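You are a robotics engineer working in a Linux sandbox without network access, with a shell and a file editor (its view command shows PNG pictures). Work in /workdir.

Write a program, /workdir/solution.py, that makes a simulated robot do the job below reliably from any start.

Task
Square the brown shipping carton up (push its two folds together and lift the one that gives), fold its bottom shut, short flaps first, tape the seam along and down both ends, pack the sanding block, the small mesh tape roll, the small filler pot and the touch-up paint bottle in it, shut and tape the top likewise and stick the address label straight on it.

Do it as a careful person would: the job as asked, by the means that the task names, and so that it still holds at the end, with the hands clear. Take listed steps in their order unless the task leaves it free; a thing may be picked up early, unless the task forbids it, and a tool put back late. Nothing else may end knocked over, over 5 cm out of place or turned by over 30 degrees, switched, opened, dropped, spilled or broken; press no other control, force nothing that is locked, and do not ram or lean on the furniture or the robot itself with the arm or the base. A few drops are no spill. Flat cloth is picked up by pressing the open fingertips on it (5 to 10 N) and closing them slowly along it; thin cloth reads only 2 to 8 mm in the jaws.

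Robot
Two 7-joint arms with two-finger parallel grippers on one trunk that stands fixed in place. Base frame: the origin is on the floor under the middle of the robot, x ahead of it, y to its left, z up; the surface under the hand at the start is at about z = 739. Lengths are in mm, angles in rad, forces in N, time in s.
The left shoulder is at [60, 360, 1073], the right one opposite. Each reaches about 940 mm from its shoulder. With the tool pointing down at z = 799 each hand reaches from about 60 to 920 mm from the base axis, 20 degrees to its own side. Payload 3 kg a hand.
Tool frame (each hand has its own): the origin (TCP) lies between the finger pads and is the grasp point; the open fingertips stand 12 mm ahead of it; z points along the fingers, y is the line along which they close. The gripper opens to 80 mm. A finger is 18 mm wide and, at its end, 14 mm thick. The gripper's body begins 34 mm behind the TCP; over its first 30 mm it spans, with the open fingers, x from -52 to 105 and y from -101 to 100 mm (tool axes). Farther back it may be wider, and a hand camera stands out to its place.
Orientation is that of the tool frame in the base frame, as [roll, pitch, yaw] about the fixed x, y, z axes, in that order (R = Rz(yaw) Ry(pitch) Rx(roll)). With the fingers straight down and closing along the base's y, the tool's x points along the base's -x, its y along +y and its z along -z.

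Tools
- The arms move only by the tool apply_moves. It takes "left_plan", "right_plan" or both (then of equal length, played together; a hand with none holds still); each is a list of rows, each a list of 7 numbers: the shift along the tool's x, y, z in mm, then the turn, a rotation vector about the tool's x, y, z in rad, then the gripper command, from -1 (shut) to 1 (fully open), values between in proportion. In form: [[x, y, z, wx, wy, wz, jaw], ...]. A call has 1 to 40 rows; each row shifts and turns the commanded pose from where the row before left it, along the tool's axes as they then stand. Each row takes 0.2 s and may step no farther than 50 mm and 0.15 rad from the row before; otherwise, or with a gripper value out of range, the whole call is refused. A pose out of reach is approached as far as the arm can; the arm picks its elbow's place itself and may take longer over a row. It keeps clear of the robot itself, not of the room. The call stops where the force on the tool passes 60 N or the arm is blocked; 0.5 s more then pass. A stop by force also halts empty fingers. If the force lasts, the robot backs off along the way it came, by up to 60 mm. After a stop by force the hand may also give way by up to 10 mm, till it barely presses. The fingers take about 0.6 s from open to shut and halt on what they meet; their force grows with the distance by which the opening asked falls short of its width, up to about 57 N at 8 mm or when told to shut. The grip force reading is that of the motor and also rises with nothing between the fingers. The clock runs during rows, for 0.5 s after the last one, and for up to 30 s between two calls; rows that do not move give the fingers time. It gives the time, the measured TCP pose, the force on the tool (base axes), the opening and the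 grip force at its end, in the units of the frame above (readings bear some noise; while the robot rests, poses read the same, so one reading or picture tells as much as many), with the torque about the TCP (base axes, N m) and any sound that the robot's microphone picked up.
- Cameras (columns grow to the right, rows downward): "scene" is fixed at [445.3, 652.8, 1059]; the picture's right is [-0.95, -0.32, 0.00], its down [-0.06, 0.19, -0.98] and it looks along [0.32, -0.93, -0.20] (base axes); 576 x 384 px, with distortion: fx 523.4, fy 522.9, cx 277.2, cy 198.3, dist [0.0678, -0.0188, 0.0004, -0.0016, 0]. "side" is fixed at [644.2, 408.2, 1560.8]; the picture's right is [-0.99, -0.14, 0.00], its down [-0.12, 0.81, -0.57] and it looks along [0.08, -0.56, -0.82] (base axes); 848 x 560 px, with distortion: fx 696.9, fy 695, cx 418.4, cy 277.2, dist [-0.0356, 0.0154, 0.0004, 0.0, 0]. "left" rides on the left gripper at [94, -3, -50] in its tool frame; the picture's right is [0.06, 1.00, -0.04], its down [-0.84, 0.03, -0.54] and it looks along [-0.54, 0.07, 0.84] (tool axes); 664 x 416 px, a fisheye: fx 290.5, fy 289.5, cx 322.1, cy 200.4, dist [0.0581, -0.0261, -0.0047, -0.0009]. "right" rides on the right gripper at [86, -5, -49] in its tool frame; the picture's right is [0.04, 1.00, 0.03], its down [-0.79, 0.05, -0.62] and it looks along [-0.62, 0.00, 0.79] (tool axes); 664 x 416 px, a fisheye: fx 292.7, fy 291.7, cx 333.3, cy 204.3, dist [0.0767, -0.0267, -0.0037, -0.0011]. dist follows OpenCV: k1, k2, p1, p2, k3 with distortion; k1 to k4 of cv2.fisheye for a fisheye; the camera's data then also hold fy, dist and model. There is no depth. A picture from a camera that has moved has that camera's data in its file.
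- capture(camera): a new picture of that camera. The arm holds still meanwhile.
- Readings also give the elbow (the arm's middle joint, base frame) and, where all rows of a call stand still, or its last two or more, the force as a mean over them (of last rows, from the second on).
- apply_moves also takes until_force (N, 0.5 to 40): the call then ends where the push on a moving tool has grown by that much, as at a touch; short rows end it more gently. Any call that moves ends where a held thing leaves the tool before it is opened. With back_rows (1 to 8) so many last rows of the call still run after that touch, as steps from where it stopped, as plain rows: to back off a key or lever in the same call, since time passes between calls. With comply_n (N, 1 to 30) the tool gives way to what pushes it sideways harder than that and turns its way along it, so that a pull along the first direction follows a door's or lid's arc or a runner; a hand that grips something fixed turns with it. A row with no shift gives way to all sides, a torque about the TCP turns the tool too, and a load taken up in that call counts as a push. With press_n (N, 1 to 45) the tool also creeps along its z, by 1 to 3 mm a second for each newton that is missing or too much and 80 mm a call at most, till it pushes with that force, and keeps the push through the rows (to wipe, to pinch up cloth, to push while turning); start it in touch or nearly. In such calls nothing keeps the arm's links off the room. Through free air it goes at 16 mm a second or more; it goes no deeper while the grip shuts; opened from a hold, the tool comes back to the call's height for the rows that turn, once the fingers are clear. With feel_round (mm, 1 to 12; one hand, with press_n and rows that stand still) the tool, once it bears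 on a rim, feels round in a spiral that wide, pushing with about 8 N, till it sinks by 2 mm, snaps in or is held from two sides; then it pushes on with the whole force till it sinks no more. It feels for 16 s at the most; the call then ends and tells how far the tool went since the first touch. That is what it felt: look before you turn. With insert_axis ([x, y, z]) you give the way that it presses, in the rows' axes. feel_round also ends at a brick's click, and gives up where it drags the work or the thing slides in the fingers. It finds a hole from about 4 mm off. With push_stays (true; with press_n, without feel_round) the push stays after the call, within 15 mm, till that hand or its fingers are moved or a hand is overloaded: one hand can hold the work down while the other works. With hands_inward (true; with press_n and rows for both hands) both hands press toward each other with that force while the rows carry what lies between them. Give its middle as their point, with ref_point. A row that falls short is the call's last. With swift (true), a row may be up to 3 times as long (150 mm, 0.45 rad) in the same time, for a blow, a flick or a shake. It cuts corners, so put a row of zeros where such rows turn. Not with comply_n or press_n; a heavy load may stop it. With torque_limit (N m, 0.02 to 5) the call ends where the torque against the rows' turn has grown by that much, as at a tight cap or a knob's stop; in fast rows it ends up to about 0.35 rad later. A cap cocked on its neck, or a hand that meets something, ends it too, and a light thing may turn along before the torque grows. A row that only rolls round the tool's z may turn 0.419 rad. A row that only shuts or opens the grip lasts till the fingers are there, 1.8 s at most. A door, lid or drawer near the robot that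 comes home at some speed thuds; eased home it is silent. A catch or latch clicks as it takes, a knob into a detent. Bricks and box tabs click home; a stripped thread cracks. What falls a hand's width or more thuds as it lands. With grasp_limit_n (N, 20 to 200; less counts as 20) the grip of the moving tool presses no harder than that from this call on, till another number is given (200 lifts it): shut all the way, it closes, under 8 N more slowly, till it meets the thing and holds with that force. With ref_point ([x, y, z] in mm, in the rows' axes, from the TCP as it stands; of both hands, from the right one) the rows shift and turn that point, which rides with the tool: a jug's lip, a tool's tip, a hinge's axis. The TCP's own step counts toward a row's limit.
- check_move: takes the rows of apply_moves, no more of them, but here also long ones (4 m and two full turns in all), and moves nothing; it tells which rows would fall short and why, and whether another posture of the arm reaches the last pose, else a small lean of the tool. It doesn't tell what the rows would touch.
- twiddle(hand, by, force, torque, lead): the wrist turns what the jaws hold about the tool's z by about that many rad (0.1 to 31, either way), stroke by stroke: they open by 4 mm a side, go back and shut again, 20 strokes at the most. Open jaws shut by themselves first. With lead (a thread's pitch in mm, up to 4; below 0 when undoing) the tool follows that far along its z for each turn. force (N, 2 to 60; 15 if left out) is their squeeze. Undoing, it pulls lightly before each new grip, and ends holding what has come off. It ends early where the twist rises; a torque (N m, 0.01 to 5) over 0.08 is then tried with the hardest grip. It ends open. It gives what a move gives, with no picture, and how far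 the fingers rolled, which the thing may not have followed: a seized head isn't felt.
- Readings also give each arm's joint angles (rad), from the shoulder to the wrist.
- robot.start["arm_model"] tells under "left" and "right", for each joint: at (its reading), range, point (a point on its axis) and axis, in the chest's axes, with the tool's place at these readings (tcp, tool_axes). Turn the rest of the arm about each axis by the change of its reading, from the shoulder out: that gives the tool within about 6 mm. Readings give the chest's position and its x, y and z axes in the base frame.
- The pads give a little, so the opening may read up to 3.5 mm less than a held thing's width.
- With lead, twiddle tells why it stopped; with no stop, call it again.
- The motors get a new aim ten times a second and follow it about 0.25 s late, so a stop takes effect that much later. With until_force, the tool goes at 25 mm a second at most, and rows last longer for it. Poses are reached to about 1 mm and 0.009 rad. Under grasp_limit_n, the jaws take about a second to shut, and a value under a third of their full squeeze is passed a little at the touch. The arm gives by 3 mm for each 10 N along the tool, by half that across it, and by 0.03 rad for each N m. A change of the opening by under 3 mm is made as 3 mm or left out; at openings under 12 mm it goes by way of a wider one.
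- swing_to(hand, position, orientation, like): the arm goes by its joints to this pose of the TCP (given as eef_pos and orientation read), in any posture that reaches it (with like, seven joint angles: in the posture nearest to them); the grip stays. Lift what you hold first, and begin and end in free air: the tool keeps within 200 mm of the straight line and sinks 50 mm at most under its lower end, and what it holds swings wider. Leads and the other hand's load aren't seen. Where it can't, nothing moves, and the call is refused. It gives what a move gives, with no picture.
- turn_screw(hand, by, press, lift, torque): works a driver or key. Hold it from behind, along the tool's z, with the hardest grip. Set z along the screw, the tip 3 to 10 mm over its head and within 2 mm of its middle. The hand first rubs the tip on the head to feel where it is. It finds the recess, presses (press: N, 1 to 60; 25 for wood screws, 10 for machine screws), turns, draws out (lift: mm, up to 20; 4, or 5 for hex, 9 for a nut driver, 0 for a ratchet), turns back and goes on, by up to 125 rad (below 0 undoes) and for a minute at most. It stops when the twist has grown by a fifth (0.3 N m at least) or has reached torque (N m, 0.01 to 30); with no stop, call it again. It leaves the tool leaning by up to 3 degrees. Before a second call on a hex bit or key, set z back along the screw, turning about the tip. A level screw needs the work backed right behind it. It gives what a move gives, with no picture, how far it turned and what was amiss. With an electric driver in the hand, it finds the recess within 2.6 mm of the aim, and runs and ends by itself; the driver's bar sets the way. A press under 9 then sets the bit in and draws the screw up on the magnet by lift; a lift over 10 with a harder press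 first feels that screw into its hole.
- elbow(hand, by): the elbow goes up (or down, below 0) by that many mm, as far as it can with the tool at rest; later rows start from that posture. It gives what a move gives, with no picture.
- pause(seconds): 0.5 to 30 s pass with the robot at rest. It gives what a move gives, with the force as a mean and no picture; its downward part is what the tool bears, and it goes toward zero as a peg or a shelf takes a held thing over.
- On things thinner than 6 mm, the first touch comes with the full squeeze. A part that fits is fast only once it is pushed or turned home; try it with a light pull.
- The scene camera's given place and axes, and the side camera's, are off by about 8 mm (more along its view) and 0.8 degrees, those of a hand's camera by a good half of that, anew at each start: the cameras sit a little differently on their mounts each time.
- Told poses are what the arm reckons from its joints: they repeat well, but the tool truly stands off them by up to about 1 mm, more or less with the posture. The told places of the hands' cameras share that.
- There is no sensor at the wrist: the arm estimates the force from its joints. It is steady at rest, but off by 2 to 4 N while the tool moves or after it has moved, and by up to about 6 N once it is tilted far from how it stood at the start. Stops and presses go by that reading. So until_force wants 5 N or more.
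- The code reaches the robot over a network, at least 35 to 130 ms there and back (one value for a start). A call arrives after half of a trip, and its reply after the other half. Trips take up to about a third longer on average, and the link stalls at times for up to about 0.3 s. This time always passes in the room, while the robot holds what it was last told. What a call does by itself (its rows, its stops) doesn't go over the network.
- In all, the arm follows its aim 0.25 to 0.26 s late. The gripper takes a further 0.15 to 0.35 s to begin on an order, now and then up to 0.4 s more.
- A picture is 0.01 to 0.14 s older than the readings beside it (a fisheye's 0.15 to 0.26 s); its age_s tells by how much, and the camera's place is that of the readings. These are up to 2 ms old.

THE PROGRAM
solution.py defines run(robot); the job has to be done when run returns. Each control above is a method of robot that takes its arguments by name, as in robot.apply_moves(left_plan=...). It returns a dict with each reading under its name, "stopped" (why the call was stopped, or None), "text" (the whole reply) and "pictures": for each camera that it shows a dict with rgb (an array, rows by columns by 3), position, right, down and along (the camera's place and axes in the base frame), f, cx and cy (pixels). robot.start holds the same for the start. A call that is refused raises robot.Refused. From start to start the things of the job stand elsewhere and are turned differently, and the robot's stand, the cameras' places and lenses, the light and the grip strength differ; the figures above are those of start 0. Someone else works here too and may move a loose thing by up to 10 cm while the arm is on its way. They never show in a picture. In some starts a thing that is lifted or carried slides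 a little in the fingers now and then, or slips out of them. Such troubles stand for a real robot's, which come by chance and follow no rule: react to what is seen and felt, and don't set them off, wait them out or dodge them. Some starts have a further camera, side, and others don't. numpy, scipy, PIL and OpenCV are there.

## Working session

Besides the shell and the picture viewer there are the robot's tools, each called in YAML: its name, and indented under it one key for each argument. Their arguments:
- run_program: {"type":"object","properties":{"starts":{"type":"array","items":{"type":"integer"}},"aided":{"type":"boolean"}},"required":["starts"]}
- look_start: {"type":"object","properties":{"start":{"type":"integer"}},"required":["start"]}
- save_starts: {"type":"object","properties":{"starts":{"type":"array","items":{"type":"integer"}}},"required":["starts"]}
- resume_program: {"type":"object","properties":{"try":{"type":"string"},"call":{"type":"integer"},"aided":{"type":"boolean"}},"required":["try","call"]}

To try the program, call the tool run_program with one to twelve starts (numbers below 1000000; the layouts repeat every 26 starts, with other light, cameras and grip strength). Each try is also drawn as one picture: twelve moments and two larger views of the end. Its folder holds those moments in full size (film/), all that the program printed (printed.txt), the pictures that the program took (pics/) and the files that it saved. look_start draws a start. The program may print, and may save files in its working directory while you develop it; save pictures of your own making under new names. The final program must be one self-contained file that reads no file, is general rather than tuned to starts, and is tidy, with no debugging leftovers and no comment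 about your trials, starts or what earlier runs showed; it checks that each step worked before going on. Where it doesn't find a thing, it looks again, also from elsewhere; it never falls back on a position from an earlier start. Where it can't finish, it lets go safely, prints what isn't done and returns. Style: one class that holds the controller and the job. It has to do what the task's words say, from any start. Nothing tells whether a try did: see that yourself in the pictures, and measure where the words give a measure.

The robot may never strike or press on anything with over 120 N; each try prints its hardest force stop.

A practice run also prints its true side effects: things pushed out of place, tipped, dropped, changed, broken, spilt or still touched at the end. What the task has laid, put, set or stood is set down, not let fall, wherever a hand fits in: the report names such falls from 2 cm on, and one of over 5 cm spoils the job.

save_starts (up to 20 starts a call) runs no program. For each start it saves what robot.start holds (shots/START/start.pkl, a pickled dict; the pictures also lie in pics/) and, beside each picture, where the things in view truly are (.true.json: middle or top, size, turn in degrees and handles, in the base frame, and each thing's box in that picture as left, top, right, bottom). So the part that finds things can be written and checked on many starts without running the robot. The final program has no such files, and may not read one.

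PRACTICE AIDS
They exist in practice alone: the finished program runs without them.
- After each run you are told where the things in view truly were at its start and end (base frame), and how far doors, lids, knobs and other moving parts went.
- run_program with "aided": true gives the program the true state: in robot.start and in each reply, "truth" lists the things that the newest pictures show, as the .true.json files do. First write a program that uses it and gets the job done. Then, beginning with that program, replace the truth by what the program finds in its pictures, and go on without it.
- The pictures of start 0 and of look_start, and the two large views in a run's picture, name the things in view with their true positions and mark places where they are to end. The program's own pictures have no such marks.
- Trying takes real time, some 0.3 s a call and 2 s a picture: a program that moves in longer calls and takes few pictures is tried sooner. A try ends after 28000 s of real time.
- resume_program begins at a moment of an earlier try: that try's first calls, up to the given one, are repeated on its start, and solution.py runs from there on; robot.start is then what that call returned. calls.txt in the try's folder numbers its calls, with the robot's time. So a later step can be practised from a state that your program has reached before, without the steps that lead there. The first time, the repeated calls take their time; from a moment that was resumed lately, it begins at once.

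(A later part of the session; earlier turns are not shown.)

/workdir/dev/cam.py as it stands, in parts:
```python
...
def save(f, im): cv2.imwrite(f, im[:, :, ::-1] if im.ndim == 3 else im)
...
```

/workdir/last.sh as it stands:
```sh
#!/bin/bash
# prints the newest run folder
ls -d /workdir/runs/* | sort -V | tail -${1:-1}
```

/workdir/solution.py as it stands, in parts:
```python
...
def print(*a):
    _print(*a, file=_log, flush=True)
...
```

View /tmp/m.png

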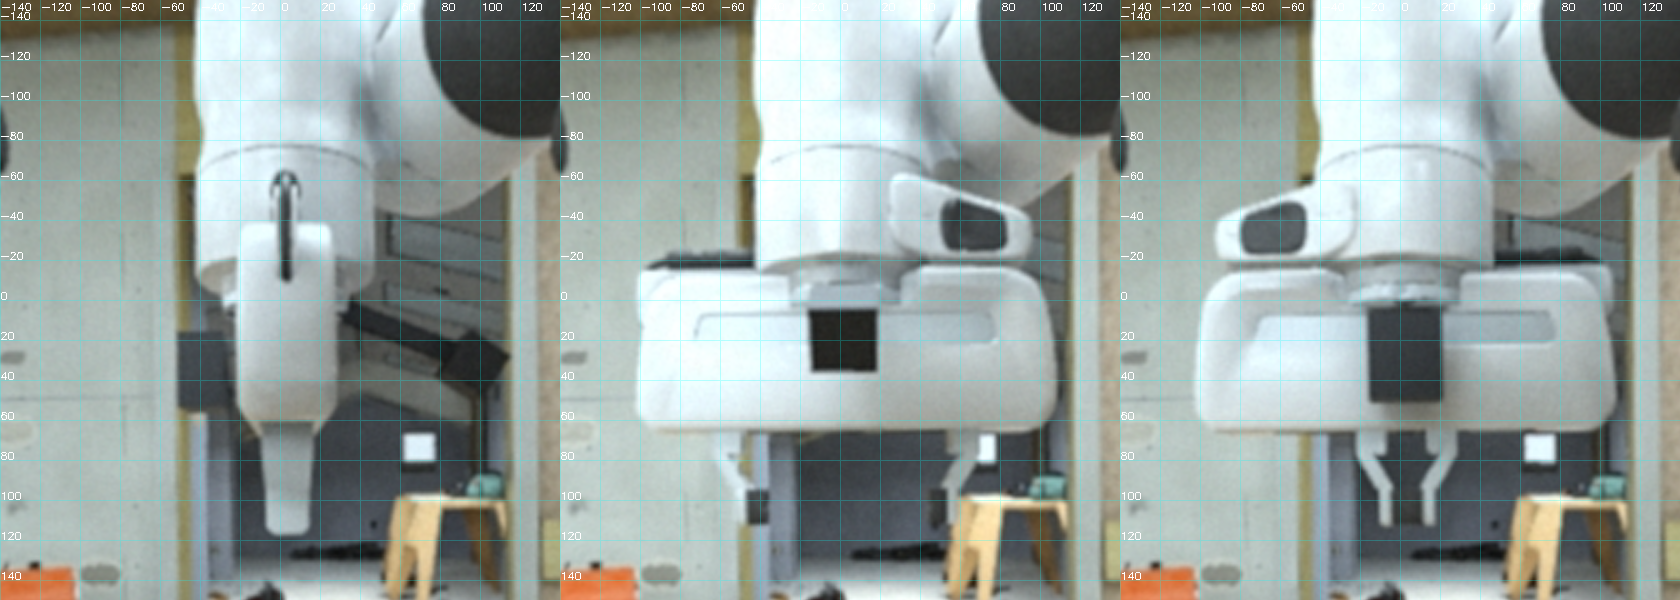

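```bash
cd /workdir
cat > dev/job.py <<'EOF'
import numpy as np
import cv2
from scipy.spatial.transform import Rotation

UP = np.array([0., 0., 1.])
HANDS = ('left', 'right')


def unit(v):
    v = np.asarray(v, float)
    return v / np.linalg.norm(v)


def sin(deg):
    return np.sin(np.radians(deg))


def cos(deg):
    return np.cos(np.radians(deg))


def rot(axis, deg):
    return Rotation.from_rotvec(unit(axis) * np.radians(deg)).as_matrix()


def pose(point, R, tip=(0, 0, 0)):
    """The pose with axes R that brings its own point `tip` to `point`."""
    T = np.eye(4)
    T[:3, :3] = R
    T[:3, 3] = point - R @ np.asarray(tip, float)
    return T


def axes(z, x):
    z = unit(z)
    x = unit(x - z * np.dot(x, z))
    return np.column_stack([x, np.cross(z, x), z])


def between(A, B, s):
    w = Rotation.from_matrix(A[:3, :3].T @ B[:3, :3]).as_rotvec()
    return pose(A[:3, 3] * (1 - s) + B[:3, 3] * s, A[:3, :3] @ Rotation.from_rotvec(w * s).as_matrix())


def shifted(T, by):
    return pose(T[:3, 3] + by, T[:3, :3])


def apart(A, B):
    return np.linalg.norm(A[:3, 3] - B[:3, 3]), Rotation.from_matrix(A[:3, :3].T @ B[:3, :3]).magnitude()


class Trouble(Exception):
    pass


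class Packer:
    STEPS = ['survey', 'square', 'brace', 'stand', 'short_bottom', 'long_bottom']

    def __init__(self, robot):
        self.robot = robot
        self.now = robot.start
        self.jaw = {h: 80. for h in HANDS}
        self.aim = {h: self.at(h) for h in HANDS}
        self.home = dict(self.aim)
        self.posture = {h: self.now[h + '_joint angles'] for h in HANDS}

    # ---- moving

    def call(self, name, **args):
        reply = getattr(self.robot, name)(**args)
        if 'left_eef_pos' in reply:
            self.now = reply
        return reply

    def at(self, hand):
        return pose(np.array(self.now[hand + '_eef_pos']), Rotation.from_euler('xyz', self.now[hand + '_orientation']).as_matrix())

    def force(self, hand):
        return np.array(self.now[hand + '_contact_force'])

    def gap(self, hand):
        return self.now[hand + '_finger_gap']

    def give(self, hand):
        return (self.at(hand) - self.aim[hand])[:3, 3]

    def go(self, left=None, right=None, jaw=None, speed=240., turn=.74, wait=0, **options):
        ways = {h: p if isinstance(p, list) else [p] for h, p in zip(HANDS, (left, right)) if p is not None}
        for h in jaw or {}:
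            self.jaw[h] = jaw[h]
            ways.setdefault(h, [self.aim[h]])
        count = max(map(len, ways.values()))
        track = {h: [self.aim[h]] for h in ways}
        for i in range(count):
            legs = {h: (track[h][-1], way[min(i, len(way) - 1)]) for h, way in ways.items()}
            far, angle = np.max([apart(*leg) for leg in legs.values()], axis=0)
            n = max(1, int(np.ceil(max(far / speed, angle / turn) * 5 - 1e-6)))
            for h, leg in legs.items():
                track[h] += [between(*leg, (k + 1) / n) for k in range(n)]
        rows = {}
        for h, way in track.items():
            way += way[-1:] * wait
            steps = [np.linalg.inv(A) @ B for A, B in zip(way, way[1:])]
            rows[h] = [[*map(float, D[:3, 3]), *map(float, Rotation.from_matrix(D[:3, :3]).as_rotvec()), self.jaw[h] / 40 - 1] for D in steps]
        for first in range(0, len(rows[h]), 40):
            stopped = self.call('apply_moves', **{h + '_plan': rows[h][first:first + 40] for h in rows}, **options)['stopped']
            if stopped:
                break
        for h, way in track.items():
            far, angle = apart(self.at(h), way[-1])
            self.aim[h] = self.at(h) if stopped or far > 20 or angle > .12 else way[-1]
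        return stopped

    def rest(self, *hands):
        for h in hands:
            T = self.home[h]
            self.call('swing_to', hand=h, position=T[:3, 3].tolist(), orientation=Rotation.from_matrix(T[:3, :3]).as_euler('xyz').tolist(), like=self.posture[h])
            self.aim[h] = T

    # ---- the carton's frame

    def place(self, centre, yaw):
        self.centre, self.yaw = np.array([centre[0], centre[1], self.table]), yaw
        self.v = np.array([cos(yaw), sin(yaw), 0])
        self.u = np.cross(self.v, UP)

    def spot(self, right, away, up):
        return self.centre + right * self.u + away * self.v + up * UP

    def across(self, lean=0, pitch=0):
        """Fingers down, closing across the carton; lean moves the wrist right, pitch toward the robot."""
        return rot(self.v, lean) @ rot(self.u, pitch) @ axes(-UP, -self.v)

    def along(self, side, lean=0, pitch=0):
        """Fingers down, closing along the carton, the camera and the lean outward."""
        return rot(self.v, side * lean) @ rot(self.u, pitch) @ axes(-UP, side * self.u)

    # ---- the job

    def square(self):
        def lifter(a, up, lean):
            return pose(self.spot(205 + a, 0, up), self.across(-lean), (0, 40, 12))

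        def stop(a, up, lean):
            return pose(self.spot(205 + a, 0, up), self.along(1, lean), (-9, 0, 12))

        def arc(t):
            slide = -np.interp(t, [12, 30, 60], [0, 35, 120])
            k = np.interp(t, [13, 25, 45], [8, 4, 3])
            lean = np.interp(t, [45, 65, 88], [-18, -2, 22])
            return (lifter(slide - 170 - (240 - k) * cos(t), 4 + (240 - k) * sin(t), np.interp(t, [13, 40], [7, 20])),
                    stop(slide + 4 * sin(t) - k * cos(t) + (2 if lean < -10 else 0), 1.5 + 18 * max(0, sin(lean)), lean))
        self.go([lifter(-422, 120, 7), lifter(-420, 12, 7), lifter(-420, 2.5, 7)], [stop(12, 120, -18), stop(10, 10, -18), stop(10, 1, -18)], jaw={'right': 50})
        for s, lift in ((4, 0), (5, 10), (7, 55), (10, 55), (12, 55)):
            self.go(lifter(-410 + s, 2.5 + lift, 7), stop(-s + 3, 1, -18), speed=40)
        self.go(*map(list, zip(*[arc(t) for t in range(15, 86, 5)])), speed=80)
        self.place(self.spot(205 - 227, 0, 0), self.yaw)

    def brace(self):
        def presser(a, up):
            return pose(self.spot(a, 5, up), self.along(1, 40), (9, 0, 12))

        def folder(t, off=0):
            r = 50
            return pose(self.spot(-5, -46 - r * cos(t) - (2 + off) * sin(t), 246 - r * sin(t) + (2 + off) * cos(t)), self.along(-1, 0, 40), (0, -40, 12))
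        R = self.aim['right']
        self.go(right=[shifted(R, 20 * self.u + 20 * UP), shifted(R, 50 * self.u + 120 * UP), presser(130, 275), presser(68, 275)])
        self.go(right=presser(68, 248 - 7), speed=60)
        L = self.aim['left']
        self.go(left=[shifted(L, 25 * UP), shifted(L, 60 * UP - 60 * self.u), shifted(folder(0, 40), -60 * self.u), folder(0, 20)])
        self.go(left=[folder(t) for t in range(0, 101, 10)], speed=80)
        self.go(left=[folder(t, 10) for t in range(100, 19, -20)] + [folder(0, 40), shifted(folder(0, 40), -150 * self.u)])
        self.go(right=[presser(50, 247), presser(50, 280), presser(170, 280)], speed=150)

    def clamp(self, side, out, up, turned, away=0):
        R = rot(self.u, -turned) @ axes(self.v * cos(68) - side * self.u * sin(68), -self.v)
        return pose(self.spot(side * (89 + out), away, up), R, (9, 0, 12))

    def both(self, way, **options):
        return self.go(way(-1), way(1), **options)

    def stand(self):
        self.both(lambda s: [self.clamp(s, 90, 250, 0), self.clamp(s, 50, 150, 0)], jaw={'left': 60, 'right': 60})
        self.both(lambda s: self.clamp(s, -5, 150, 0), speed=60)
        self.both(lambda s: [self.clamp(s, -5, 150 * cos(t) + 135.5 * sin(t) + 12, t, 26 * sin(t)) for t in range(0, 91, 15)])
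        self.both(lambda s: self.clamp(s, -5, 135.5, 90, 26), speed=60)
        self.both(lambda s: self.clamp(s, 30, 135.5, 90, 26), speed=60)
        self.both(lambda s: self.clamp(s, 60, 330, 90, -60))

    def fold_short(self, rim):
        hinge = rim - 4.5

        def near(t, off=0):
            r = 48
            return pose(self.spot(-20, -122 + r * sin(t) - (2 + off) * cos(t), hinge + r * cos(t) + (2 + off) * sin(t)), self.along(-1, 0, 30), (0, 47, 12))

        def far(t, off=0):
            r = 76
            return pose(self.spot(47, 122 - r * sin(t) + (2 + off) * cos(t), hinge + r * cos(t) + (2 + off) * sin(t)), self.along(1, -5), (0, -40, 12))
        grip = pose(self.spot(87, 50, rim + 68), self.across())
        self.go([shifted(near(0, 50), 90 * UP), near(0, 50)], [shifted(grip, 70 * UP), grip], jaw={'left': 80, 'right': 80})
        self.go(jaw={'right': 0})
        self.go(left=[near(t) for t in range(0, 91, 10)], speed=80)
        self.go(jaw={'right': 80})
        self.go(right=[shifted(grip, 70 * UP), shifted(far(0, 15), 50 * UP), far(0, 15)])
        self.go(right=[far(t) for t in range(0, 91, 10)], speed=80)
        self.go(left=[near(90, 60), shifted(near(90, 60), -70 * self.v), shifted(near(90, 90), -70 * self.v - 130 * self.u)])

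    def fold_long(self, rim):
        def side_flap(s, t, off=0):
            r = 58
            return pose(self.spot(s * (87 - r * sin(t) + (2 + off) * cos(t)), 0, rim + r * cos(t) + (2 + off) * sin(t)), self.along(s, 35), (np.interp(t, [40, 70], [-9, 9]), 0, 12))
        self.go(left=side_flap(-1, 0, 40))
        self.go(left=[side_flap(-1, t) for t in range(0, 91, 10)] + [side_flap(-1, 90, -5)], speed=80)
        self.go(right=[shifted(self.aim['right'], 110 * UP), shifted(side_flap(1, 0, 40), 60 * UP), side_flap(1, 0, 20)])
        self.go(right=[side_flap(1, t) for t in range(0, 91, 10)] + [side_flap(1, 90, -5)], speed=80)
        self.both(lambda s: [side_flap(s, t, 3) for t in (80, 60, 40, 20)] + [shifted(side_flap(s, 0, 40), 80 * UP)])

    def short_bottom(self):
        self.fold_short(186)

    def long_bottom(self):
        self.fold_long(186)
EOF
cat > dev/wrap.py <<'EOF'

# ======== dev wrapper
import pickle, base64, sys, traceback
_log = open('log.txt', 'w')
np.set_printoptions(precision=1, suppress=True, linewidth=200)
def log(*a):
    print(*a, file=_log, flush=True)
def ints(x): return ','.join('%d' % round(float(a)) for a in x)

class Dev(Packer):
    def __init__(self, robot):
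        super().__init__(robot)
        self.n, self.T = 0, {}
        if STATE: self.__dict__.update(pickle.loads(base64.b64decode(STATE)))
        self.take(robot.start)

    def take(self, r):
        for t in r.get('truth') or []:
            t['n'] = self.n
            self.T[t['name'].replace('brown shipping carton', 'C')] = t

    def call(self, name, **a):
        r = super().call(name, **a)
        self.n += 1
        self.take(r)
        if name == 'swing_to': self.line('swing', r['stopped'])
        for s in r['text'].split('\n'):
            if 'sound' in s.lower() or 'microphone' in s.lower(): log('   ', s[:150])
        return r

    def F(self): return np.array([self.u, self.v, UP]) if hasattr(self, 'u') else np.eye(3)

    def true(self):
        s = []; T = {k: t for k, t in self.T.items() if t['n'] == self.n}
        if not hasattr(self, 'u'): return ''
        for a, b in (('C', 'C back wall'), ('C left wall', 'C right wall')):
            if a in T and b in T:
                s.append('c=' + ints(self.F() @ ((np.array(T[a]['centre']) + T[b]['centre']) / 2 - self.centre))); break
        else:
            if 'C' in T: s.append('w=' + ints(self.F() @ (np.array(T['C']['centre']) - self.centre)))
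        if 'C' in T: s.append('yaw%d tilt%d' % ((T['C']['yaw'] - self.yaw + 45) % 90 - 45, T['C']['tilt']))
        for k in ('C left wall', 'C right wall', 'C back wall'):
            if k in T: s.append('th%d' % round(180 - T[k]['now'] if 'back' in k else T[k]['now'])); break
        for e in ('bottom', 'top'):
            s.append(e[0] + ':' + '/'.join('%d' % round(T[k]['now']) if k in T else '' for k in ('C %s %s flap' % (w, e) for w in ('left', 'right', 'front', 'back'))))
        return ' '.join(s) if T else ''

    def line(self, tag, stopped, extra=''):
        F = self.F()
        log(self.n, tag, 'L', ints(F @ self.force('left')), 'R', ints(F @ self.force('right')), '|', self.true(), extra, (stopped or '')[:70])

    def go(self, left=None, right=None, **k):
        s = super().go(left, right, **k)
        extra = ''
        for h, p in zip(HANDS, (left, right)):
            if p is not None:
                p = p[-1] if isinstance(p, list) else p
                far, ang = apart(self.at(h), p)
                if (far > 12 or ang > .07) and 'until_force' not in k: extra += ' MISS %s %s %.2f q %s' % (h, ints(self.F() @ (self.at(h) - p)[:3, 3]), ang, np.array(self.now[h + '_joint angles']))
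        f = sys._getframe(1)
        while f.f_code.co_name in ('both', '<lambda>', 'move'): f = f.f_back
        self.line('%s:%d' % (f.f_code.co_name, f.f_lineno), s, extra)
        return s

    def survey(self):
        C = self.T['C']
        self.table = C['foot_top_z'][0] + .5
        self.place(C['centre'], C['yaw'] + 90)
        self.place(self.spot(85, 0, 0), self.yaw)
#EXTRA

def run(robot):
    d = Dev(robot)
    for s in STEPS:
        log('==', s, 't=%d' % d.now['time_s'])
        try:
            getattr(d, s)()
        except Exception:
            log(traceback.format_exc()[-900:]); break
        pickle.dump({k: v for k, v in d.__dict__.items() if k not in ('robot', 'now')}, open('after_%s.pkl' % s, 'wb'))
EOF
cat > mk.py <<'EOF'
#!/usr/bin/env python3
"""mk.py RUN|- FIRST LAST [extra steps]: builds solution.py for steps FIRST..LAST, resuming from RUN's state before FIRST"""
import sys, re, glob, pickle, base64, os
job = open('/workdir/dev/job.py').read(); wrap = open('/workdir/dev/wrap.py').read()
steps = eval(re.search(r'STEPS = (\[.*?\])', job, re.S).group(1))
run, first, last = sys.argv[1:4]
if first.startswith('+'): i = steps.index(first[1:]) + 1
else: i = steps.index(first)
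todo = (steps[i:steps.index(last) + 1] if last in steps else [last]) + sys.argv[4:]
state = ''
if run != '-':
    d = glob.glob('/workdir/runs/%03d_*' % int(run))[0]
    raw = open(glob.glob(d + '/**/after_%s.pkl' % steps[i - 1], recursive=True)[0], 'rb').read()
    state = base64.b64encode(raw).decode()
    print('resume', os.path.basename(d), 'call', pickle.loads(raw)['n'])
extra = open('/workdir/dev/extra.py').read() if os.path.exists('/workdir/dev/extra.py') else ''
open('/workdir/solution.py', 'w').write(job + wrap.replace('#EXTRA', extra) + '\nSTEPS = %r\nSTATE = %r\n' % (todo, state))
compile(open('/workdir/solution.py').read(), 's', 'exec')
EOF
chmod +x mk.py && ./mk.py - survey long_bottom
```

```text
(no output)
```

run_program:
  starts: [8]
  aided: true

```text
start 8: the program ran to its end; ended at 71 s after 31 calls; force stops 0; side effects: none; picture: runs/014_start8/film.png
truly, at the start (base frame, mm): brown shipping carton middle [670.0, -77.0, 737.0], turned -107.0 degrees; sanding block middle [687.0, 216.0, 754.0], turned 61.0 degrees; brown shipping carton inside top [628.0, -64.0, 824.0], turned -107.0 degrees; small mesh tape roll middle [688.0, 297.0, 765.0], turned -178.0 degrees; small filler pot middle [836.0, 300.0, 767.0], turned -134.0 degrees; touch-up paint bottle middle [812.0, 216.0, 775.0], turned 78.0 degrees; address label middle [884.0, -267.0, 810.0], turned -86.0 degrees; brown shipping carton back bottom flap middle [530.0, -211.0, 747.0], turned to 0.0 degrees (shut 90.0, open 0.0); touch-up goods board middle [763.0, 259.0, 741.0], turned -96.0 degrees; brown shipping carton back wall middle [620.0, -239.0, 747.0], turned to 178.0 degrees (shut 90.0, open 0.0); brown shipping carton left bottom flap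 middle [595.0, -17.0, 744.0], turned to 0.0 degrees (shut 90.0, open 0.0); brown shipping carton back top flap middle [710.0, -267.0, 747.0], turned to 0.0 degrees (shut 90.0, open 0.0); brown shipping carton front bottom flap middle [581.0, -49.0, 737.0], turned to 0.0 degrees (shut 90.0, open 0.0); brown shipping carton left wall middle [681.0, -43.0, 744.0], turned to 2.0 degrees (shut 90.0, open 0.0); brown shipping carton front top flap middle [760.0, -105.0, 737.0], turned to 0.0 degrees (shut 90.0, open 0.0); red tape gun middle [702.0, -464.0, 764.0], turned -39.0 degrees
truly, at the end (base frame, mm): brown shipping carton middle [710.0, 15.0, 872.0], turned 163.0 degrees; sanding block middle [687.0, 216.0, 754.0], turned 61.0 degrees; brown shipping carton inside top [685.0, -68.0, 916.0], turned 163.0 degrees; small mesh tape roll middle [688.0, 297.0, 765.0], turned -178.0 degrees; small filler pot middle [836.0, 300.0, 767.0], turned -134.0 degrees; touch-up paint bottle middle [812.0, 216.0, 775.0], turned 78.0 degrees; address label middle [884.0, -267.0, 810.0], turned -86.0 degrees; brown shipping carton back bottom flap middle [651.0, -147.0, 966.0], turned to 1.5 degrees (shut 90.0, open 0.0); brown shipping carton right bottom flap middle [564.0, -31.0, 962.0], turned to 0.2 degrees (shut 90.0, open 0.0); brown shipping carton back wall middle [650.0, -148.0, 872.0], turned to 93.4 degrees (shut 90.0, open 0.0); brown shipping carton left bottom flap middle [762.0, -89.0, 940.0], turned to 59.8 degrees (shut 90.0, open 0.0); brown shipping carton right wall middle [564.0, -31.0, 872.0], turned to 86.6 degrees (shut 90.0, open 0.0); brown shipping carton back top flap middle [650.0, -149.0, 778.0], turned to -0.5 degrees (shut 90.0, open 0.0); brown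 shipping carton left wall middle [797.0, -102.0, 872.0], turned to 86.6 degrees (shut 90.0, open 0.0); brown shipping carton front bottom flap middle [711.0, 16.0, 966.0], turned to -1.6 degrees (shut 90.0, open 0.0); brown shipping carton right top flap middle [565.0, -32.0, 782.0], turned to 1.3 degrees (shut 90.0, open 0.0)
truly, parts that move: brown shipping carton back bottom flap turns from 90 (shut) to 0 (open) degrees: 0 at the start, 0 to 1.5 on the way, 1.5 at the end; brown shipping carton back wall turns from 90 (shut) to 0 (open) degrees: 178 at the start, 90 to 178 on the way, 93.4 at the end; brown shipping carton left bottom flap turns from 90 (shut) to 0 (open) degrees: 0 at the start, 0 to 96.1 on the way, 59.8 at the end; brown shipping carton back top flap turns from 90 (shut) to 0 (open) degrees: 0 at the start, -0.5 to 0.1 on the way, -0.5 at the end; brown shipping carton front bottom flap turns from 90 (shut) to 0 (open) degrees: 0 at the start, -9 to 0 on the way, -1.6 at the end; brown shipping carton left wall turns from 90 (shut) to 0 (open) degrees: 2 at the start, 2 to 90 on the way, 86.6 at the end; brown shipping carton front top flap turns from 90 (shut) to 0 (open) degrees: 0 at the start, -0.4 to 0.8 on the way, 0.8 at the end; brown shipping carton left top flap turns from 90 (shut) to 0 (open) degrees: 0 at the start, 0 to 0 on the way, 0 at the end
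```

```bash
cd /workdir && cat $(./last.sh)/log.txt; ls $(./last.sh); cp $(./last.sh)/film.png /tmp/m.png
```

```text
== survey t=0
== square t=0
1 square:154 L 1,-1,-1 R 0,0,2 | c=0,0,6 yaw0 tilt0 th2 b:0//0/0 t:0//0/0  
2 square:156 L -8,0,0 R 9,1,0 | c=0,0,6 yaw0 tilt0 th2 b:0//0/0 t:0//0/0  
3 square:156 L -9,0,-3 R 11,0,2 | c=0,0,12 yaw0 tilt1 th2 b:0//0/0 t:0//0/0  
4 square:156 L -9,0,-1 R 15,0,4 | c=0,0,34 yaw0 tilt8 th2 b:0//0/0 t:0//0/0  
5 square:156 L -14,0,0 R 20,0,4 | c=0,0,34 yaw-1 tilt8 th2 b:0//0/0 t:0//0/0  
6 square:156 L -15,0,0 R 22,-1,7 | c=0,0,34 yaw0 tilt10 th8 b:0//0/0 t:0//0/0  
7 square:157 L -3,-2,5 R 0,-3,-3 | c=-22,0,124 yaw-1 tilt90 th90 b:0//0/0 t:0//0/0  
== brace t=14
8 brace:168 L 0,-2,7 R 1,0,-3 | c=1,0,124 yaw13 tilt90 th90 b:0//0/0 t:0//0/0  
9 brace:169 L -1,-1,5 R 0,-3,18 | c=0,0,124 yaw-7 tilt90 th90 b:0//0/0 t:0//0/0  
10 brace:171 L 0,0,0 R -1,-3,17 | c=0,0,124 yaw-5 tilt90 th90 b:0//0/0 t:0//0/0  
11 brace:172 L 1,-5,0 R -3,0,16 | c=0,1,124 yaw34 tilt90 th90 b:96//0/0 t:0//0/0  
12 brace:173 L 0,0,0 R -2,-2,21 | c=0,1,124 yaw-8 tilt90 th90 b:48//0/0 t:0//0/0  
13 brace:174 L 0,1,-1 R -3,1,-3 | c=-12,1,123 yaw-1 tilt84 th84 b:48//-4/0 t:0//0/0  
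== stand t=31
14 stand:184 L 0,-2,-1 R -1,1,-5 | c=-12,1,123 yaw-1 tilt84 th84 b:48//-4/0 t:0//0/0  
15 stand:185 L -9,-1,2 R 10,0,-4 | c=-1,2,124 yaw0 tilt90 th90 b:48//-1/0 t:0//0/0  
16 stand:186 L -5,-2,0 R 4,1,-2 | c=-1,22,136 yaw0 tilt90 th79 b:48//-9/0 t:0//0/0  
17 stand:187 L -7,-2,-1 R 5,1,-2 | c=-1,22,136 yaw0 tilt90 th79 b:48//-9/0 t:0//0/0  
18 stand:188 L 0,-2,-1 R -1,0,-3 | c=0,22,136 yaw0 tilt90 th81 b:47//-7/0 t:0//0/0  
19 stand:189 L -1,-2,-1 R 0,1,-4 | c=0,22,136 yaw0 tilt90 th81 b:47//-7/0 t:0//0/0  
== short_bottom t=46
20 fold_short:202 L 1,1,0 R -1,1,-2 | c=0,22,136 yaw0 tilt90 th81 b:47//-7/0 t:0//0/0  MISS left -20,22,94 0.38 q [ 1.6  0.3 -0.8  1.9  2.9 -0.4  2.1] MISS right 8,-11,70 0.19 q [-0.8  0.4  1.   1.8 -0.2  1.2  0.8] 
21 fold_short:203 L 1,0,0 R -1,1,-2 | c=0,22,136 yaw0 tilt90 th81 b:47//-7/0 t:0//0/0  
22 fold_short:204 L 1,1,-1 R -1,1,-1 | c=0,22,136 yaw0 tilt90 th81 b:47//-7/0 t:0//0/0  MISS left -21,-76,137 0.38 q [ 1.6  0.3 -0.7  1.9  2.9 -0.4  2.1] 
23 fold_short:205 L 1,1,-1 R -1,1,-1 | c=0,22,136 yaw0 tilt90 th81 b:47//-7/0 t:0//0/0  
24 fold_short:206 L 1,0,-1 R -1,1,2 | c=0,22,136 yaw0 tilt90 th81 b:47//-7/0 t:0//0/0  
25 fold_short:207 L 1,-1,-1 R -1,1,5 | c=-10,9,136 yaw-2 tilt90 th88 b:92//-2/0 t:0//0/0  
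26 fold_short:208 L 0,-1,-1 R -2,1,2 | c=-10,8,136 yaw-2 tilt90 th88 b:92//-2/0 t:0//0/0  MISS left 110,-2,44 0.37 q [ 1.5  0.3 -0.7  1.9  2.9 -0.4  2.1] 
== long_bottom t=61
27 fold_long:214 L 0,-1,-1 R 1,1,4 | c=-10,9,136 yaw-2 tilt90 th88 b:92//-2/0 t:0//0/0  MISS left 78,-148,42 0.75 q [ 0.4  0.4  0.4  1.7  2.9 -0.6  1.9] 
28 fold_long:215 L 0,0,0 R 0,0,2 | c=-10,9,136 yaw-2 tilt90 th88 b:92//-2/0 t:0//0/0  MISS left -38,-145,90 0.73 q [ 0.4  0.4  0.4  1.6  2.9 -0.6  1.9] 
29 fold_long:216 L 1,-1,-1 R 0,1,-2 | c=-7,8,136 yaw-2 tilt90 th87 b:60//-2/0 t:0//0/0  
30 fold_long:217 L 1,-1,0 R 1,0,-3 | c=-76,6,136 yaw0 tilt90 th87 b:60//-2/2 t:0//1/0  
31 fold_long:218 L 0,0,0 R 0,-1,-3 | c=-76,6,136 yaw0 tilt90 th87 b:60//-2/2 t:0//1/0  MISS left 77,-142,-43 0.72 q [ 0.4  0.4  0.4  1.6  2.9 -0.6  1.9] MISS right -114,-1,-127 0.00 q [-1.   0.9  1.3  2.2 -0.7  0.5 -0.7] 
after_brace.pkl
after_long_bottom.pkl
after_short_bottom.pkl
after_square.pkl
after_stand.pkl
after_survey.pkl
calls.txt
film
film.png
log.txt
pics
printed.txt
solution.py
```

View /tmp/m.png

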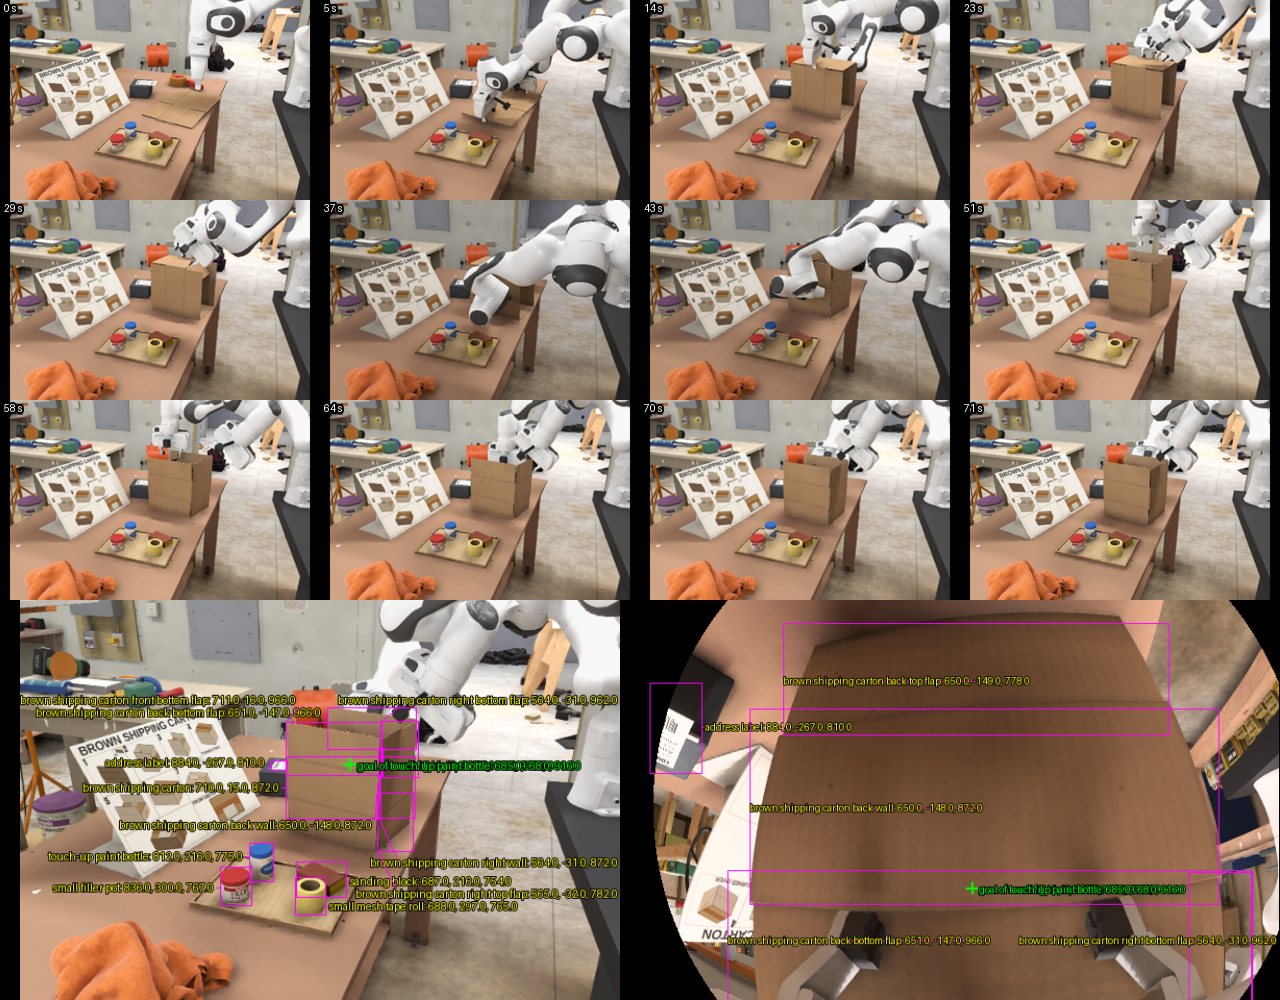

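```bash
cd /workdir && python3 - <<'EOF'
s=open('dev/job.py').read()
a=s.index("    def rest(self"); b=s.index("    # ---- the carton's frame")
s=s[:a]+'''    def swing(self, hand, T):
        self.call('swing_to', hand=hand, position=T[:3, 3].tolist(), orientation=Rotation.from_matrix(T[:3, :3]).as_euler('xyz').tolist(), like=self.posture[hand])
        self.aim[hand] = T

'''+s[b:]
s=s.replace('''        self.go([shifted(near(0, 50), 90 * UP), near(0, 50)], [shifted(grip, 70 * UP), grip], jaw={'left': 80, 'right': 80})
''','''        self.swing('left', shifted(near(0, 50), 120 * UP - 100 * self.u))
        self.swing('right', shifted(grip, 90 * UP))
        self.go([shifted(near(0, 50), 60 * UP), near(0, 50)], [shifted(grip, 70 * UP), grip], jaw={'left': 80, 'right': 80})
''')
s=s.replace('''        self.fold_short(186)''','''        self.place(self.spot(0, 22, 0), self.yaw)
        self.fold_short(186)''')
open('dev/job.py','w').write(s)
EOF
./mk.py 14 short_bottom long_bottom
cat > show.sh <<'EOF'
#!/bin/bash
# log + film strip (without the large end views) of the newest run
D=${1:-$(/workdir/last.sh)}; cat $D/log.txt; python3 -c "
from PIL import Image
Image.open('$D/film.png').crop((0,0,1280,600)).save('/tmp/m.png')"
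EOF
chmod +x show.sh
```

```text
resume 014_start8 call 19
```

resume_program:
  try: "014_start8"
  call: 19
  aided: true

```text
start 8: the program ran to its end; ended at 49 s after 2 calls; force stops 0; side effects: none; picture: runs/015_start8/film.png
truly, at the start (base frame, mm): brown shipping carton middle [670.0, -77.0, 737.0], turned -107.0 degrees; sanding block middle [687.0, 216.0, 754.0], turned 61.0 degrees; brown shipping carton inside top [628.0, -64.0, 824.0], turned -107.0 degrees; small mesh tape roll middle [688.0, 297.0, 765.0], turned -178.0 degrees; small filler pot middle [836.0, 300.0, 767.0], turned -134.0 degrees; touch-up paint bottle middle [812.0, 216.0, 775.0], turned 78.0 degrees; address label middle [884.0, -267.0, 810.0], turned -86.0 degrees; brown shipping carton back bottom flap middle [530.0, -211.0, 747.0], turned to 0.0 degrees (shut 90.0, open 0.0); touch-up goods board middle [763.0, 259.0, 741.0], turned -96.0 degrees; brown shipping carton back wall middle [620.0, -239.0, 747.0], turned to 178.0 degrees (shut 90.0, open 0.0); brown shipping carton left bottom flap middle [595.0, -17.0, 744.0], turned to 0.0 degrees (shut 90.0, open 0.0); brown shipping carton back top flap middle [710.0, -267.0, 747.0], turned to 0.0 degrees (shut 90.0, open 0.0); brown shipping carton front bottom flap middle [581.0, -49.0, 737.0], turned to 0.0 degrees (shut 90.0, open 0.0); brown shipping carton left wall middle [681.0, -43.0, 744.0], turned to 2.0 degrees (shut 90.0, open 0.0); brown shipping carton front top flap middle [760.0, -105.0, 737.0], turned to 0.0 degrees (shut 90.0, open 0.0); red tape gun middle [702.0, -464.0, 764.0], turned -39.0 degrees
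truly, at the end (base frame, mm): brown shipping carton middle [711.0, -66.0, 872.0], turned 163.0 degrees; sanding block middle [687.0, 216.0, 754.0], turned 61.0 degrees; brown shipping carton inside top [685.0, -149.0, 916.0], turned 163.0 degrees; small mesh tape roll middle [688.0, 297.0, 765.0], turned -178.0 degrees; small filler pot middle [836.0, 300.0, 767.0], turned -134.0 degrees; touch-up paint bottle middle [812.0, 216.0, 775.0], turned 78.0 degrees; address label middle [884.0, -267.0, 810.0], turned -86.0 degrees; brown shipping carton back bottom flap middle [634.0, -222.0, 966.0], turned to 0.1 degrees (shut 90.0, open 0.0); brown shipping carton right bottom flap middle [557.0, -107.0, 962.0], turned to 0.2 degrees (shut 90.0, open 0.0); brown shipping carton back wall middle [634.0, -222.0, 872.0], turned to 99.0 degrees (shut 90.0, open 0.0); brown shipping carton right wall middle [556.0, -107.0, 872.0], turned to 81.0 degrees (shut 90.0, open 0.0); brown shipping carton front bottom flap middle [713.0, -61.0, 965.0], turned to -7.0 degrees (shut 90.0, open 0.0); brown shipping carton left bottom flap middle [760.0, -166.0, 948.0], turned to 47.4 degrees (shut 90.0, open 0.0); brown shipping carton back top flap middle [634.0, -222.0, 778.0], turned to 0.1 degrees (shut 90.0, open 0.0); brown shipping carton left wall middle [789.0, -181.0, 872.0], turned to 81.0 degrees (shut 90.0, open 0.0); brown shipping carton right top flap middle [557.0, -107.0, 782.0], turned to 1.3 degrees (shut 90.0, open 0.0)
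truly, parts that move: brown shipping carton back bottom flap turns from 90 (shut) to 0 (open) degrees: 0 at the start, 0 to 0.1 on the way, 0.1 at the end; brown shipping carton back wall turns from 90 (shut) to 0 (open) degrees: 178 at the start, 90 to 178 on the way, 99 at the end; brown shipping carton left bottom flap turns from 90 (shut) to 0 (open) degrees: 0 at the start, 0 to 96.1 on the way, 47.4 at the end; brown shipping carton back top flap turns from 90 (shut) to 0 (open) degrees: 0 at the start, 0 to 0.1 on the way, 0.1 at the end; brown shipping carton front bottom flap turns from 90 (shut) to 0 (open) degrees: 0 at the start, -9 to 0 on the way, -7 at the end; brown shipping carton left wall turns from 90 (shut) to 0 (open) degrees: 2 at the start, 2 to 90 on the way, 81 at the end; brown shipping carton front top flap turns from 90 (shut) to 0 (open) degrees: 0 at the start, -0.4 to 0 on the way, -0.4 at the end; brown shipping carton left top flap turns from 90 (shut) to 0 (open) degrees: 0 at the start, 0 to 0 on the way, 0 at the end
```

```bash
cd /workdir && ./show.sh
```

```text
== short_bottom t=46
20 swing L -1,1,-1 R -3,1,-1 | c=0,0,136 yaw0 tilt90 th81 b:47//-7/0 t:0//0/0  

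  File "solution.py", line 201, in fold_short
    self.swing('right', shifted(grip, 90 * UP))
    ~~~~~~~~~~^^^^^^^^^^^^^^^^^^^^^^^^^^^^^^^^^
  File "solution.py", line 116, in swing
    self.call('swing_to', hand=hand, position=T[:3, 3].tolist(), orientation=Rotation.from_matrix(T[:3, :3]).as_euler('xyz').tolist(), like=self.posture[hand])
    ~~~~~~~~~^^^^^^^^^^^^^^^^^^^^^^^^^^^^^^^^^^^^^^^^^^^^^^^^^^^^^^^^^^^^^^^^^^^^^^^^^^^^^^^^^^^^^^^^^^^^^^^^^^^^^^^^^^^^^^^^^^^^^^^^^^^^^^^^^^^^^^^^^^^^^^^^^^
  File "solution.py", line 248, in call
    r = super().call(name, **a)
  File "solution.py", line 71, in call
    reply = getattr(self.robot, name)(**args)
           ~~~~~~~~~~~~^^
Refused: it found no way there; nothing moved
```

View /tmp/m.png

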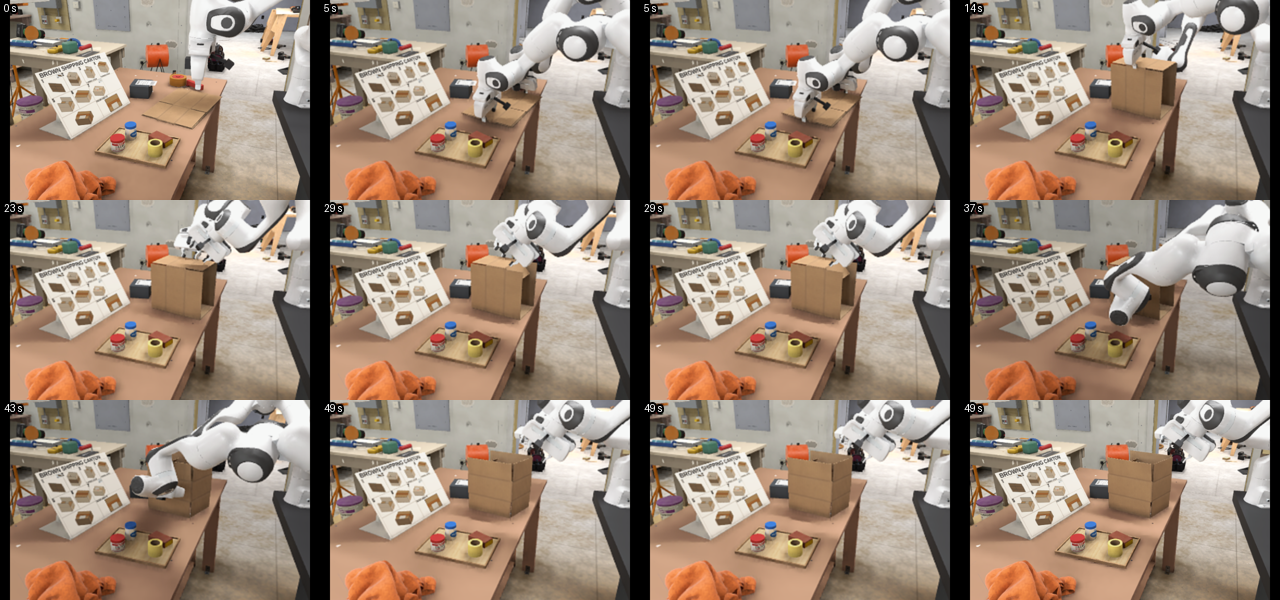

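```bash
cd /workdir && python3 - <<'EOF'
s=open('dev/job.py').read()
s=s.replace('''        self.swing('left', shifted(near(0, 50), 120 * UP - 100 * self.u))
        self.swing('right', shifted(grip, 90 * UP))
''','''        self.both(lambda s: pose(self.spot(s * 170, -100, rim + 150), self.across(s * 25)))
''')
open('dev/job.py','w').write(s)
s=open('dev/wrap.py').read()
s=s.replace("log(traceback.format_exc()[-900:])","log('\\n'.join(x[:160] for x in traceback.format_exc().split('\\n') if '^^' not in x and '~~' not in x and 'robot_link' not in x)[-700:])")
open('dev/wrap.py','w').write(s)
EOF
./mk.py 14 short_bottom long_bottom
```

```text
resume 014_start8 call 19
```

resume_program:
  try: "014_start8"
  call: 19
  aided: true

```text
start 8: the program ran to its end; ended at 77 s after 13 calls; force stops 1, the hardest at 66 N; side effects: none; picture: runs/016_start8/film.png
truly, at the start (base frame, mm): brown shipping carton middle [670.0, -77.0, 737.0], turned -107.0 degrees; sanding block middle [687.0, 216.0, 754.0], turned 61.0 degrees; brown shipping carton inside top [628.0, -64.0, 824.0], turned -107.0 degrees; small mesh tape roll middle [688.0, 297.0, 765.0], turned -178.0 degrees; small filler pot middle [836.0, 300.0, 767.0], turned -134.0 degrees; touch-up paint bottle middle [812.0, 216.0, 775.0], turned 78.0 degrees; address label middle [884.0, -267.0, 810.0], turned -86.0 degrees; brown shipping carton back bottom flap middle [530.0, -211.0, 747.0], turned to 0.0 degrees (shut 90.0, open 0.0); touch-up goods board middle [763.0, 259.0, 741.0], turned -96.0 degrees; brown shipping carton back wall middle [620.0, -239.0, 747.0], turned to 178.0 degrees (shut 90.0, open 0.0); brown shipping carton left bottom flap middle [595.0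, -17.0, 744.0], turned to 0.0 degrees (shut 90.0, open 0.0); brown shipping carton back top flap middle [710.0, -267.0, 747.0], turned to 0.0 degrees (shut 90.0, open 0.0); brown shipping carton front bottom flap middle [581.0, -49.0, 737.0], turned to 0.0 degrees (shut 90.0, open 0.0); brown shipping carton left wall middle [681.0, -43.0, 744.0], turned to 2.0 degrees (shut 90.0, open 0.0); brown shipping carton front top flap middle [760.0, -105.0, 737.0], turned to 0.0 degrees (shut 90.0, open 0.0); red tape gun middle [702.0, -464.0, 764.0], turned -39.0 degrees
truly, at the end (base frame, mm): brown shipping carton middle [723.0, -213.0, 824.0], turned 166.0 degrees; sanding block middle [687.0, 216.0, 754.0], turned 61.0 degrees; small mesh tape roll middle [688.0, 297.0, 765.0], turned -178.0 degrees; small filler pot middle [836.0, 300.0, 767.0], turned -134.0 degrees; touch-up paint bottle middle [812.0, 216.0, 775.0], turned 78.0 degrees; address label middle [884.0, -267.0, 810.0], turned -86.0 degrees; brown shipping carton front bottom flap middle [699.0, -304.0, 827.0], turned to -3.9 degrees (shut 90.0, open 0.0); brown shipping carton front top flap middle [746.0, -123.0, 824.0], turned to 0.3 degrees (shut 90.0, open 0.0); brown shipping carton left bottom flap middle [743.0, -311.0, 784.0], turned to 5.6 degrees (shut 90.0, open 0.0); brown shipping carton right bottom flap middle [511.0, -251.0, 781.0], turned to 0.0 degrees (shut 90.0, open 0.0); brown shipping carton left wall middle [768.0, -225.0, 781.0], turned to 28.1 degrees (shut 90.0, open 0.0); brown shipping carton left top flap middle [790.0, -138.0, 781.0], turned to -0.5 degrees (shut 90.0, open 0.0); brown shipping carton right wall middle [533.0, -164.0, 781.0], turned to 28.1 degrees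 (shut 90.0, open 0.0); brown shipping carton right top flap middle [556.0, -77.0, 782.0], turned to -0.5 degrees (shut 90.0, open 0.0); brown shipping carton back bottom flap middle [555.0, -267.0, 738.0], turned to 0.5 degrees (shut 90.0, open 0.0); brown shipping carton back wall middle [579.0, -176.0, 738.0], turned to 151.9 degrees (shut 90.0, open 0.0)
truly, parts that move: brown shipping carton back bottom flap turns from 90 (shut) to 0 (open) degrees: 0 at the start, -3.1 to 1.1 on the way, 0.5 at the end; brown shipping carton back wall turns from 90 (shut) to 0 (open) degrees: 178 at the start, 98.5 to 178 on the way, 151.9 at the end; brown shipping carton left bottom flap turns from 90 (shut) to 0 (open) degrees: 0 at the start, 0 to 48.1 on the way, 5.6 at the end; brown shipping carton back top flap turns from 90 (shut) to 0 (open) degrees: 0 at the start, -0.6 to 0.6 on the way, 0.6 at the end; brown shipping carton front bottom flap turns from 90 (shut) to 0 (open) degrees: 0 at the start, -10.7 to 0 on the way, -3.9 at the end; brown shipping carton left wall turns from 90 (shut) to 0 (open) degrees: 2 at the start, 2 to 28.1 on the way, 28.1 at the end; brown shipping carton front top flap turns from 90 (shut) to 0 (open) degrees: 0 at the start, -0.4 to 0.4 on the way, 0.3 at the end; brown shipping carton right bottom flap turns from 90 (shut) to 0 (open) degrees: 0.2 at the start, -0.5 to 3.5 on the way, 0 at the end
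```

```bash
cd /workdir && ./show.sh
```

```text
== short_bottom t=46
20 fold_short:200 L 0,-1,-1 R 0,0,-2 | c=0,0,136 yaw0 tilt90 th81 b:47/0/-7/0 t:/1/0/0  
21 fold_short:201 L 0,0,0 R -1,0,-3 | c=-1,1,136 yaw-1 tilt90 th82 b:48/0/-7/0 t:/1/0/0  
22 fold_short:202 L 0,0,0 R 0,-1,-2 | c=1,1,136 yaw0 tilt90 th82 b:48/0/-6/0 t:/1/0/0  
23 fold_short:203 L -1,0,-1 R -1,0,1 | c=19,42,136 yaw0 tilt90 th50 b:18/4/-10/0 t:/1/0/0  
24 fold_short:204 L 0,1,0 R -2,-1,2 | c=20,44,136 yaw0 tilt90 th51 b:17/2/-10/0 t:/1/0/0  
25 fold_short:205 L 0,-1,0 R 0,1,0 | c=21,44,136 yaw0 tilt90 th51 b:17/2/-10/0 t:/1/0/0  
26 fold_short:206 L 0,0,-1 R 0,1,4 | c=22,-7,136 yaw10 tilt90 th26 b:13/2/-11/-3 t:/1/0/0  MISS right -3,10,36 0.08 q [-2.1 -0.5  2.3  1.8  0.3  0.9 -1.2] stopped in row 10 (right hand): the force on the tool passed its limit
27 fold_short:207 L 0,-1,-1 R 0,-1,2 | c=18,-11,137 yaw11 tilt91 th30 b:12/2/-9/-3 t:/1/0/0  MISS left 129,69,-45 0.01 q [ 0.2  0.4  0.6  2.  -1.1  0.5 -0.3] 
== long_bottom t=66
28 fold_long:213 L 1,0,-1 R 0,0,2 | c=18,-11,138 yaw10 tilt91 th30 b:12/2/-9/-3 t:/1/0/0  MISS left 121,-120,-32 0.79 q [ 0.2  0.4  0.6  2.  -1.   0.5 -0.3] 
29 fold_long:214 L 1,0,-2 R 0,0,2 | c=18,-11,138 yaw11 tilt91 th30 b:12/2/-9/-3 t:/1/0/0  MISS left 6,-120,19 0.79 q [ 0.2  0.4  0.6  2.  -1.   0.5 -0.3] 
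30 fold_long:215 L 0,0,-1 R -1,1,-1 | c=26,-4,136 yaw13 tilt90 th38 b:10/2/-6/-1 t:/1/0/0  
31 fold_long:216 L 0,-1,0 R 2,-1,-3 | c=-21,-28,136 yaw31 tilt90 th8 b:6/0/-6/1 t:/1/0/-1  
32 fold_long:217 L 0,-3,0 R 0,-2,-1 | c=55,-6,46 yaw3 tilt179 th28 b:6/0/-4/0 t:/0/0/1  
```

```bash
cd /workdir && python3 - <<'EOF'
s=open('dev/job.py').read()
a=s.index("    def fold_short(self"); b=s.index("    def fold_long(self")
s=s[:a]+'''    def fold_short(self, rim):
        hinge = rim - 4.5

        def near(t, off=0):
            r = 64
            return pose(self.spot(-28, -122 + r * sin(t) - (2 + off) * cos(t), hinge + r * cos(t) + (2 + off) * sin(t)), self.along(-1, 0, 30), (0, np.interp(t, [50, 70], [54, 40]), 12))

        def far(t, off=0):
            r = 76
            return pose(self.spot(45, 122 - r * sin(t) + (2 + off) * cos(t), hinge + r * cos(t) + (2 + off) * sin(t)), self.along(1, -5), (0, -40, 12))

        def hook(t, off=0):
            r = 70
            return pose(self.spot(45, 122 - r * sin(t) + (2 + off) * cos(t), hinge + r * cos(t) + (2 + off) * sin(t)), self.along(1, -10, -8), (0, 40, 12))
        self.both(lambda s: pose(self.spot(s * 170, -100, rim + 150), self.across(s * 25)), jaw={'left': 80, 'right': 80})
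        self.go([shifted(near(0, 50), 60 * UP), near(0, 40)], [hook(40, 60), hook(40, 5)])
        self.go(right=[hook(t) for t in range(40, 91, 10)] + [hook(94)], speed=80)
        self.go(left=[near(t) for t in range(0, 31, 10)], speed=80)
        self.go(left=[near(t) for t in range(40, 91, 10)], speed=80)
        self.go(right=[hook(70, 5), hook(45, 5), far(20, 10)])
        self.go(right=[far(t) for t in range(30, 91, 10)], speed=80)
        self.go(left=[near(90, 40), shifted(near(90, 40), -90 * self.v), shifted(near(90, 90), -90 * self.v - 130 * self.u)])

'''+s[b:]
open('dev/job.py','w').write(s)
s=open('dev/wrap.py').read()
s=s.replace("        f = sys._getframe(1)","        if extra: extra += '\\n      ' + self.now['text'].split('time_s')[0][:330]\n        f = sys._getframe(1)")
s=s.replace("        return s\n\n    def survey","        if STRICT and (extra or (s and 'limit' in s)): raise Trouble('strict')\n        return s\n\n    def survey").replace("class Dev(Packer):","STRICT = True\nclass Dev(Packer):")
open('dev/wrap.py','w').write(s)
EOF
./mk.py 14 short_bottom long_bottom
```

```text
resume 014_start8 call 19
```

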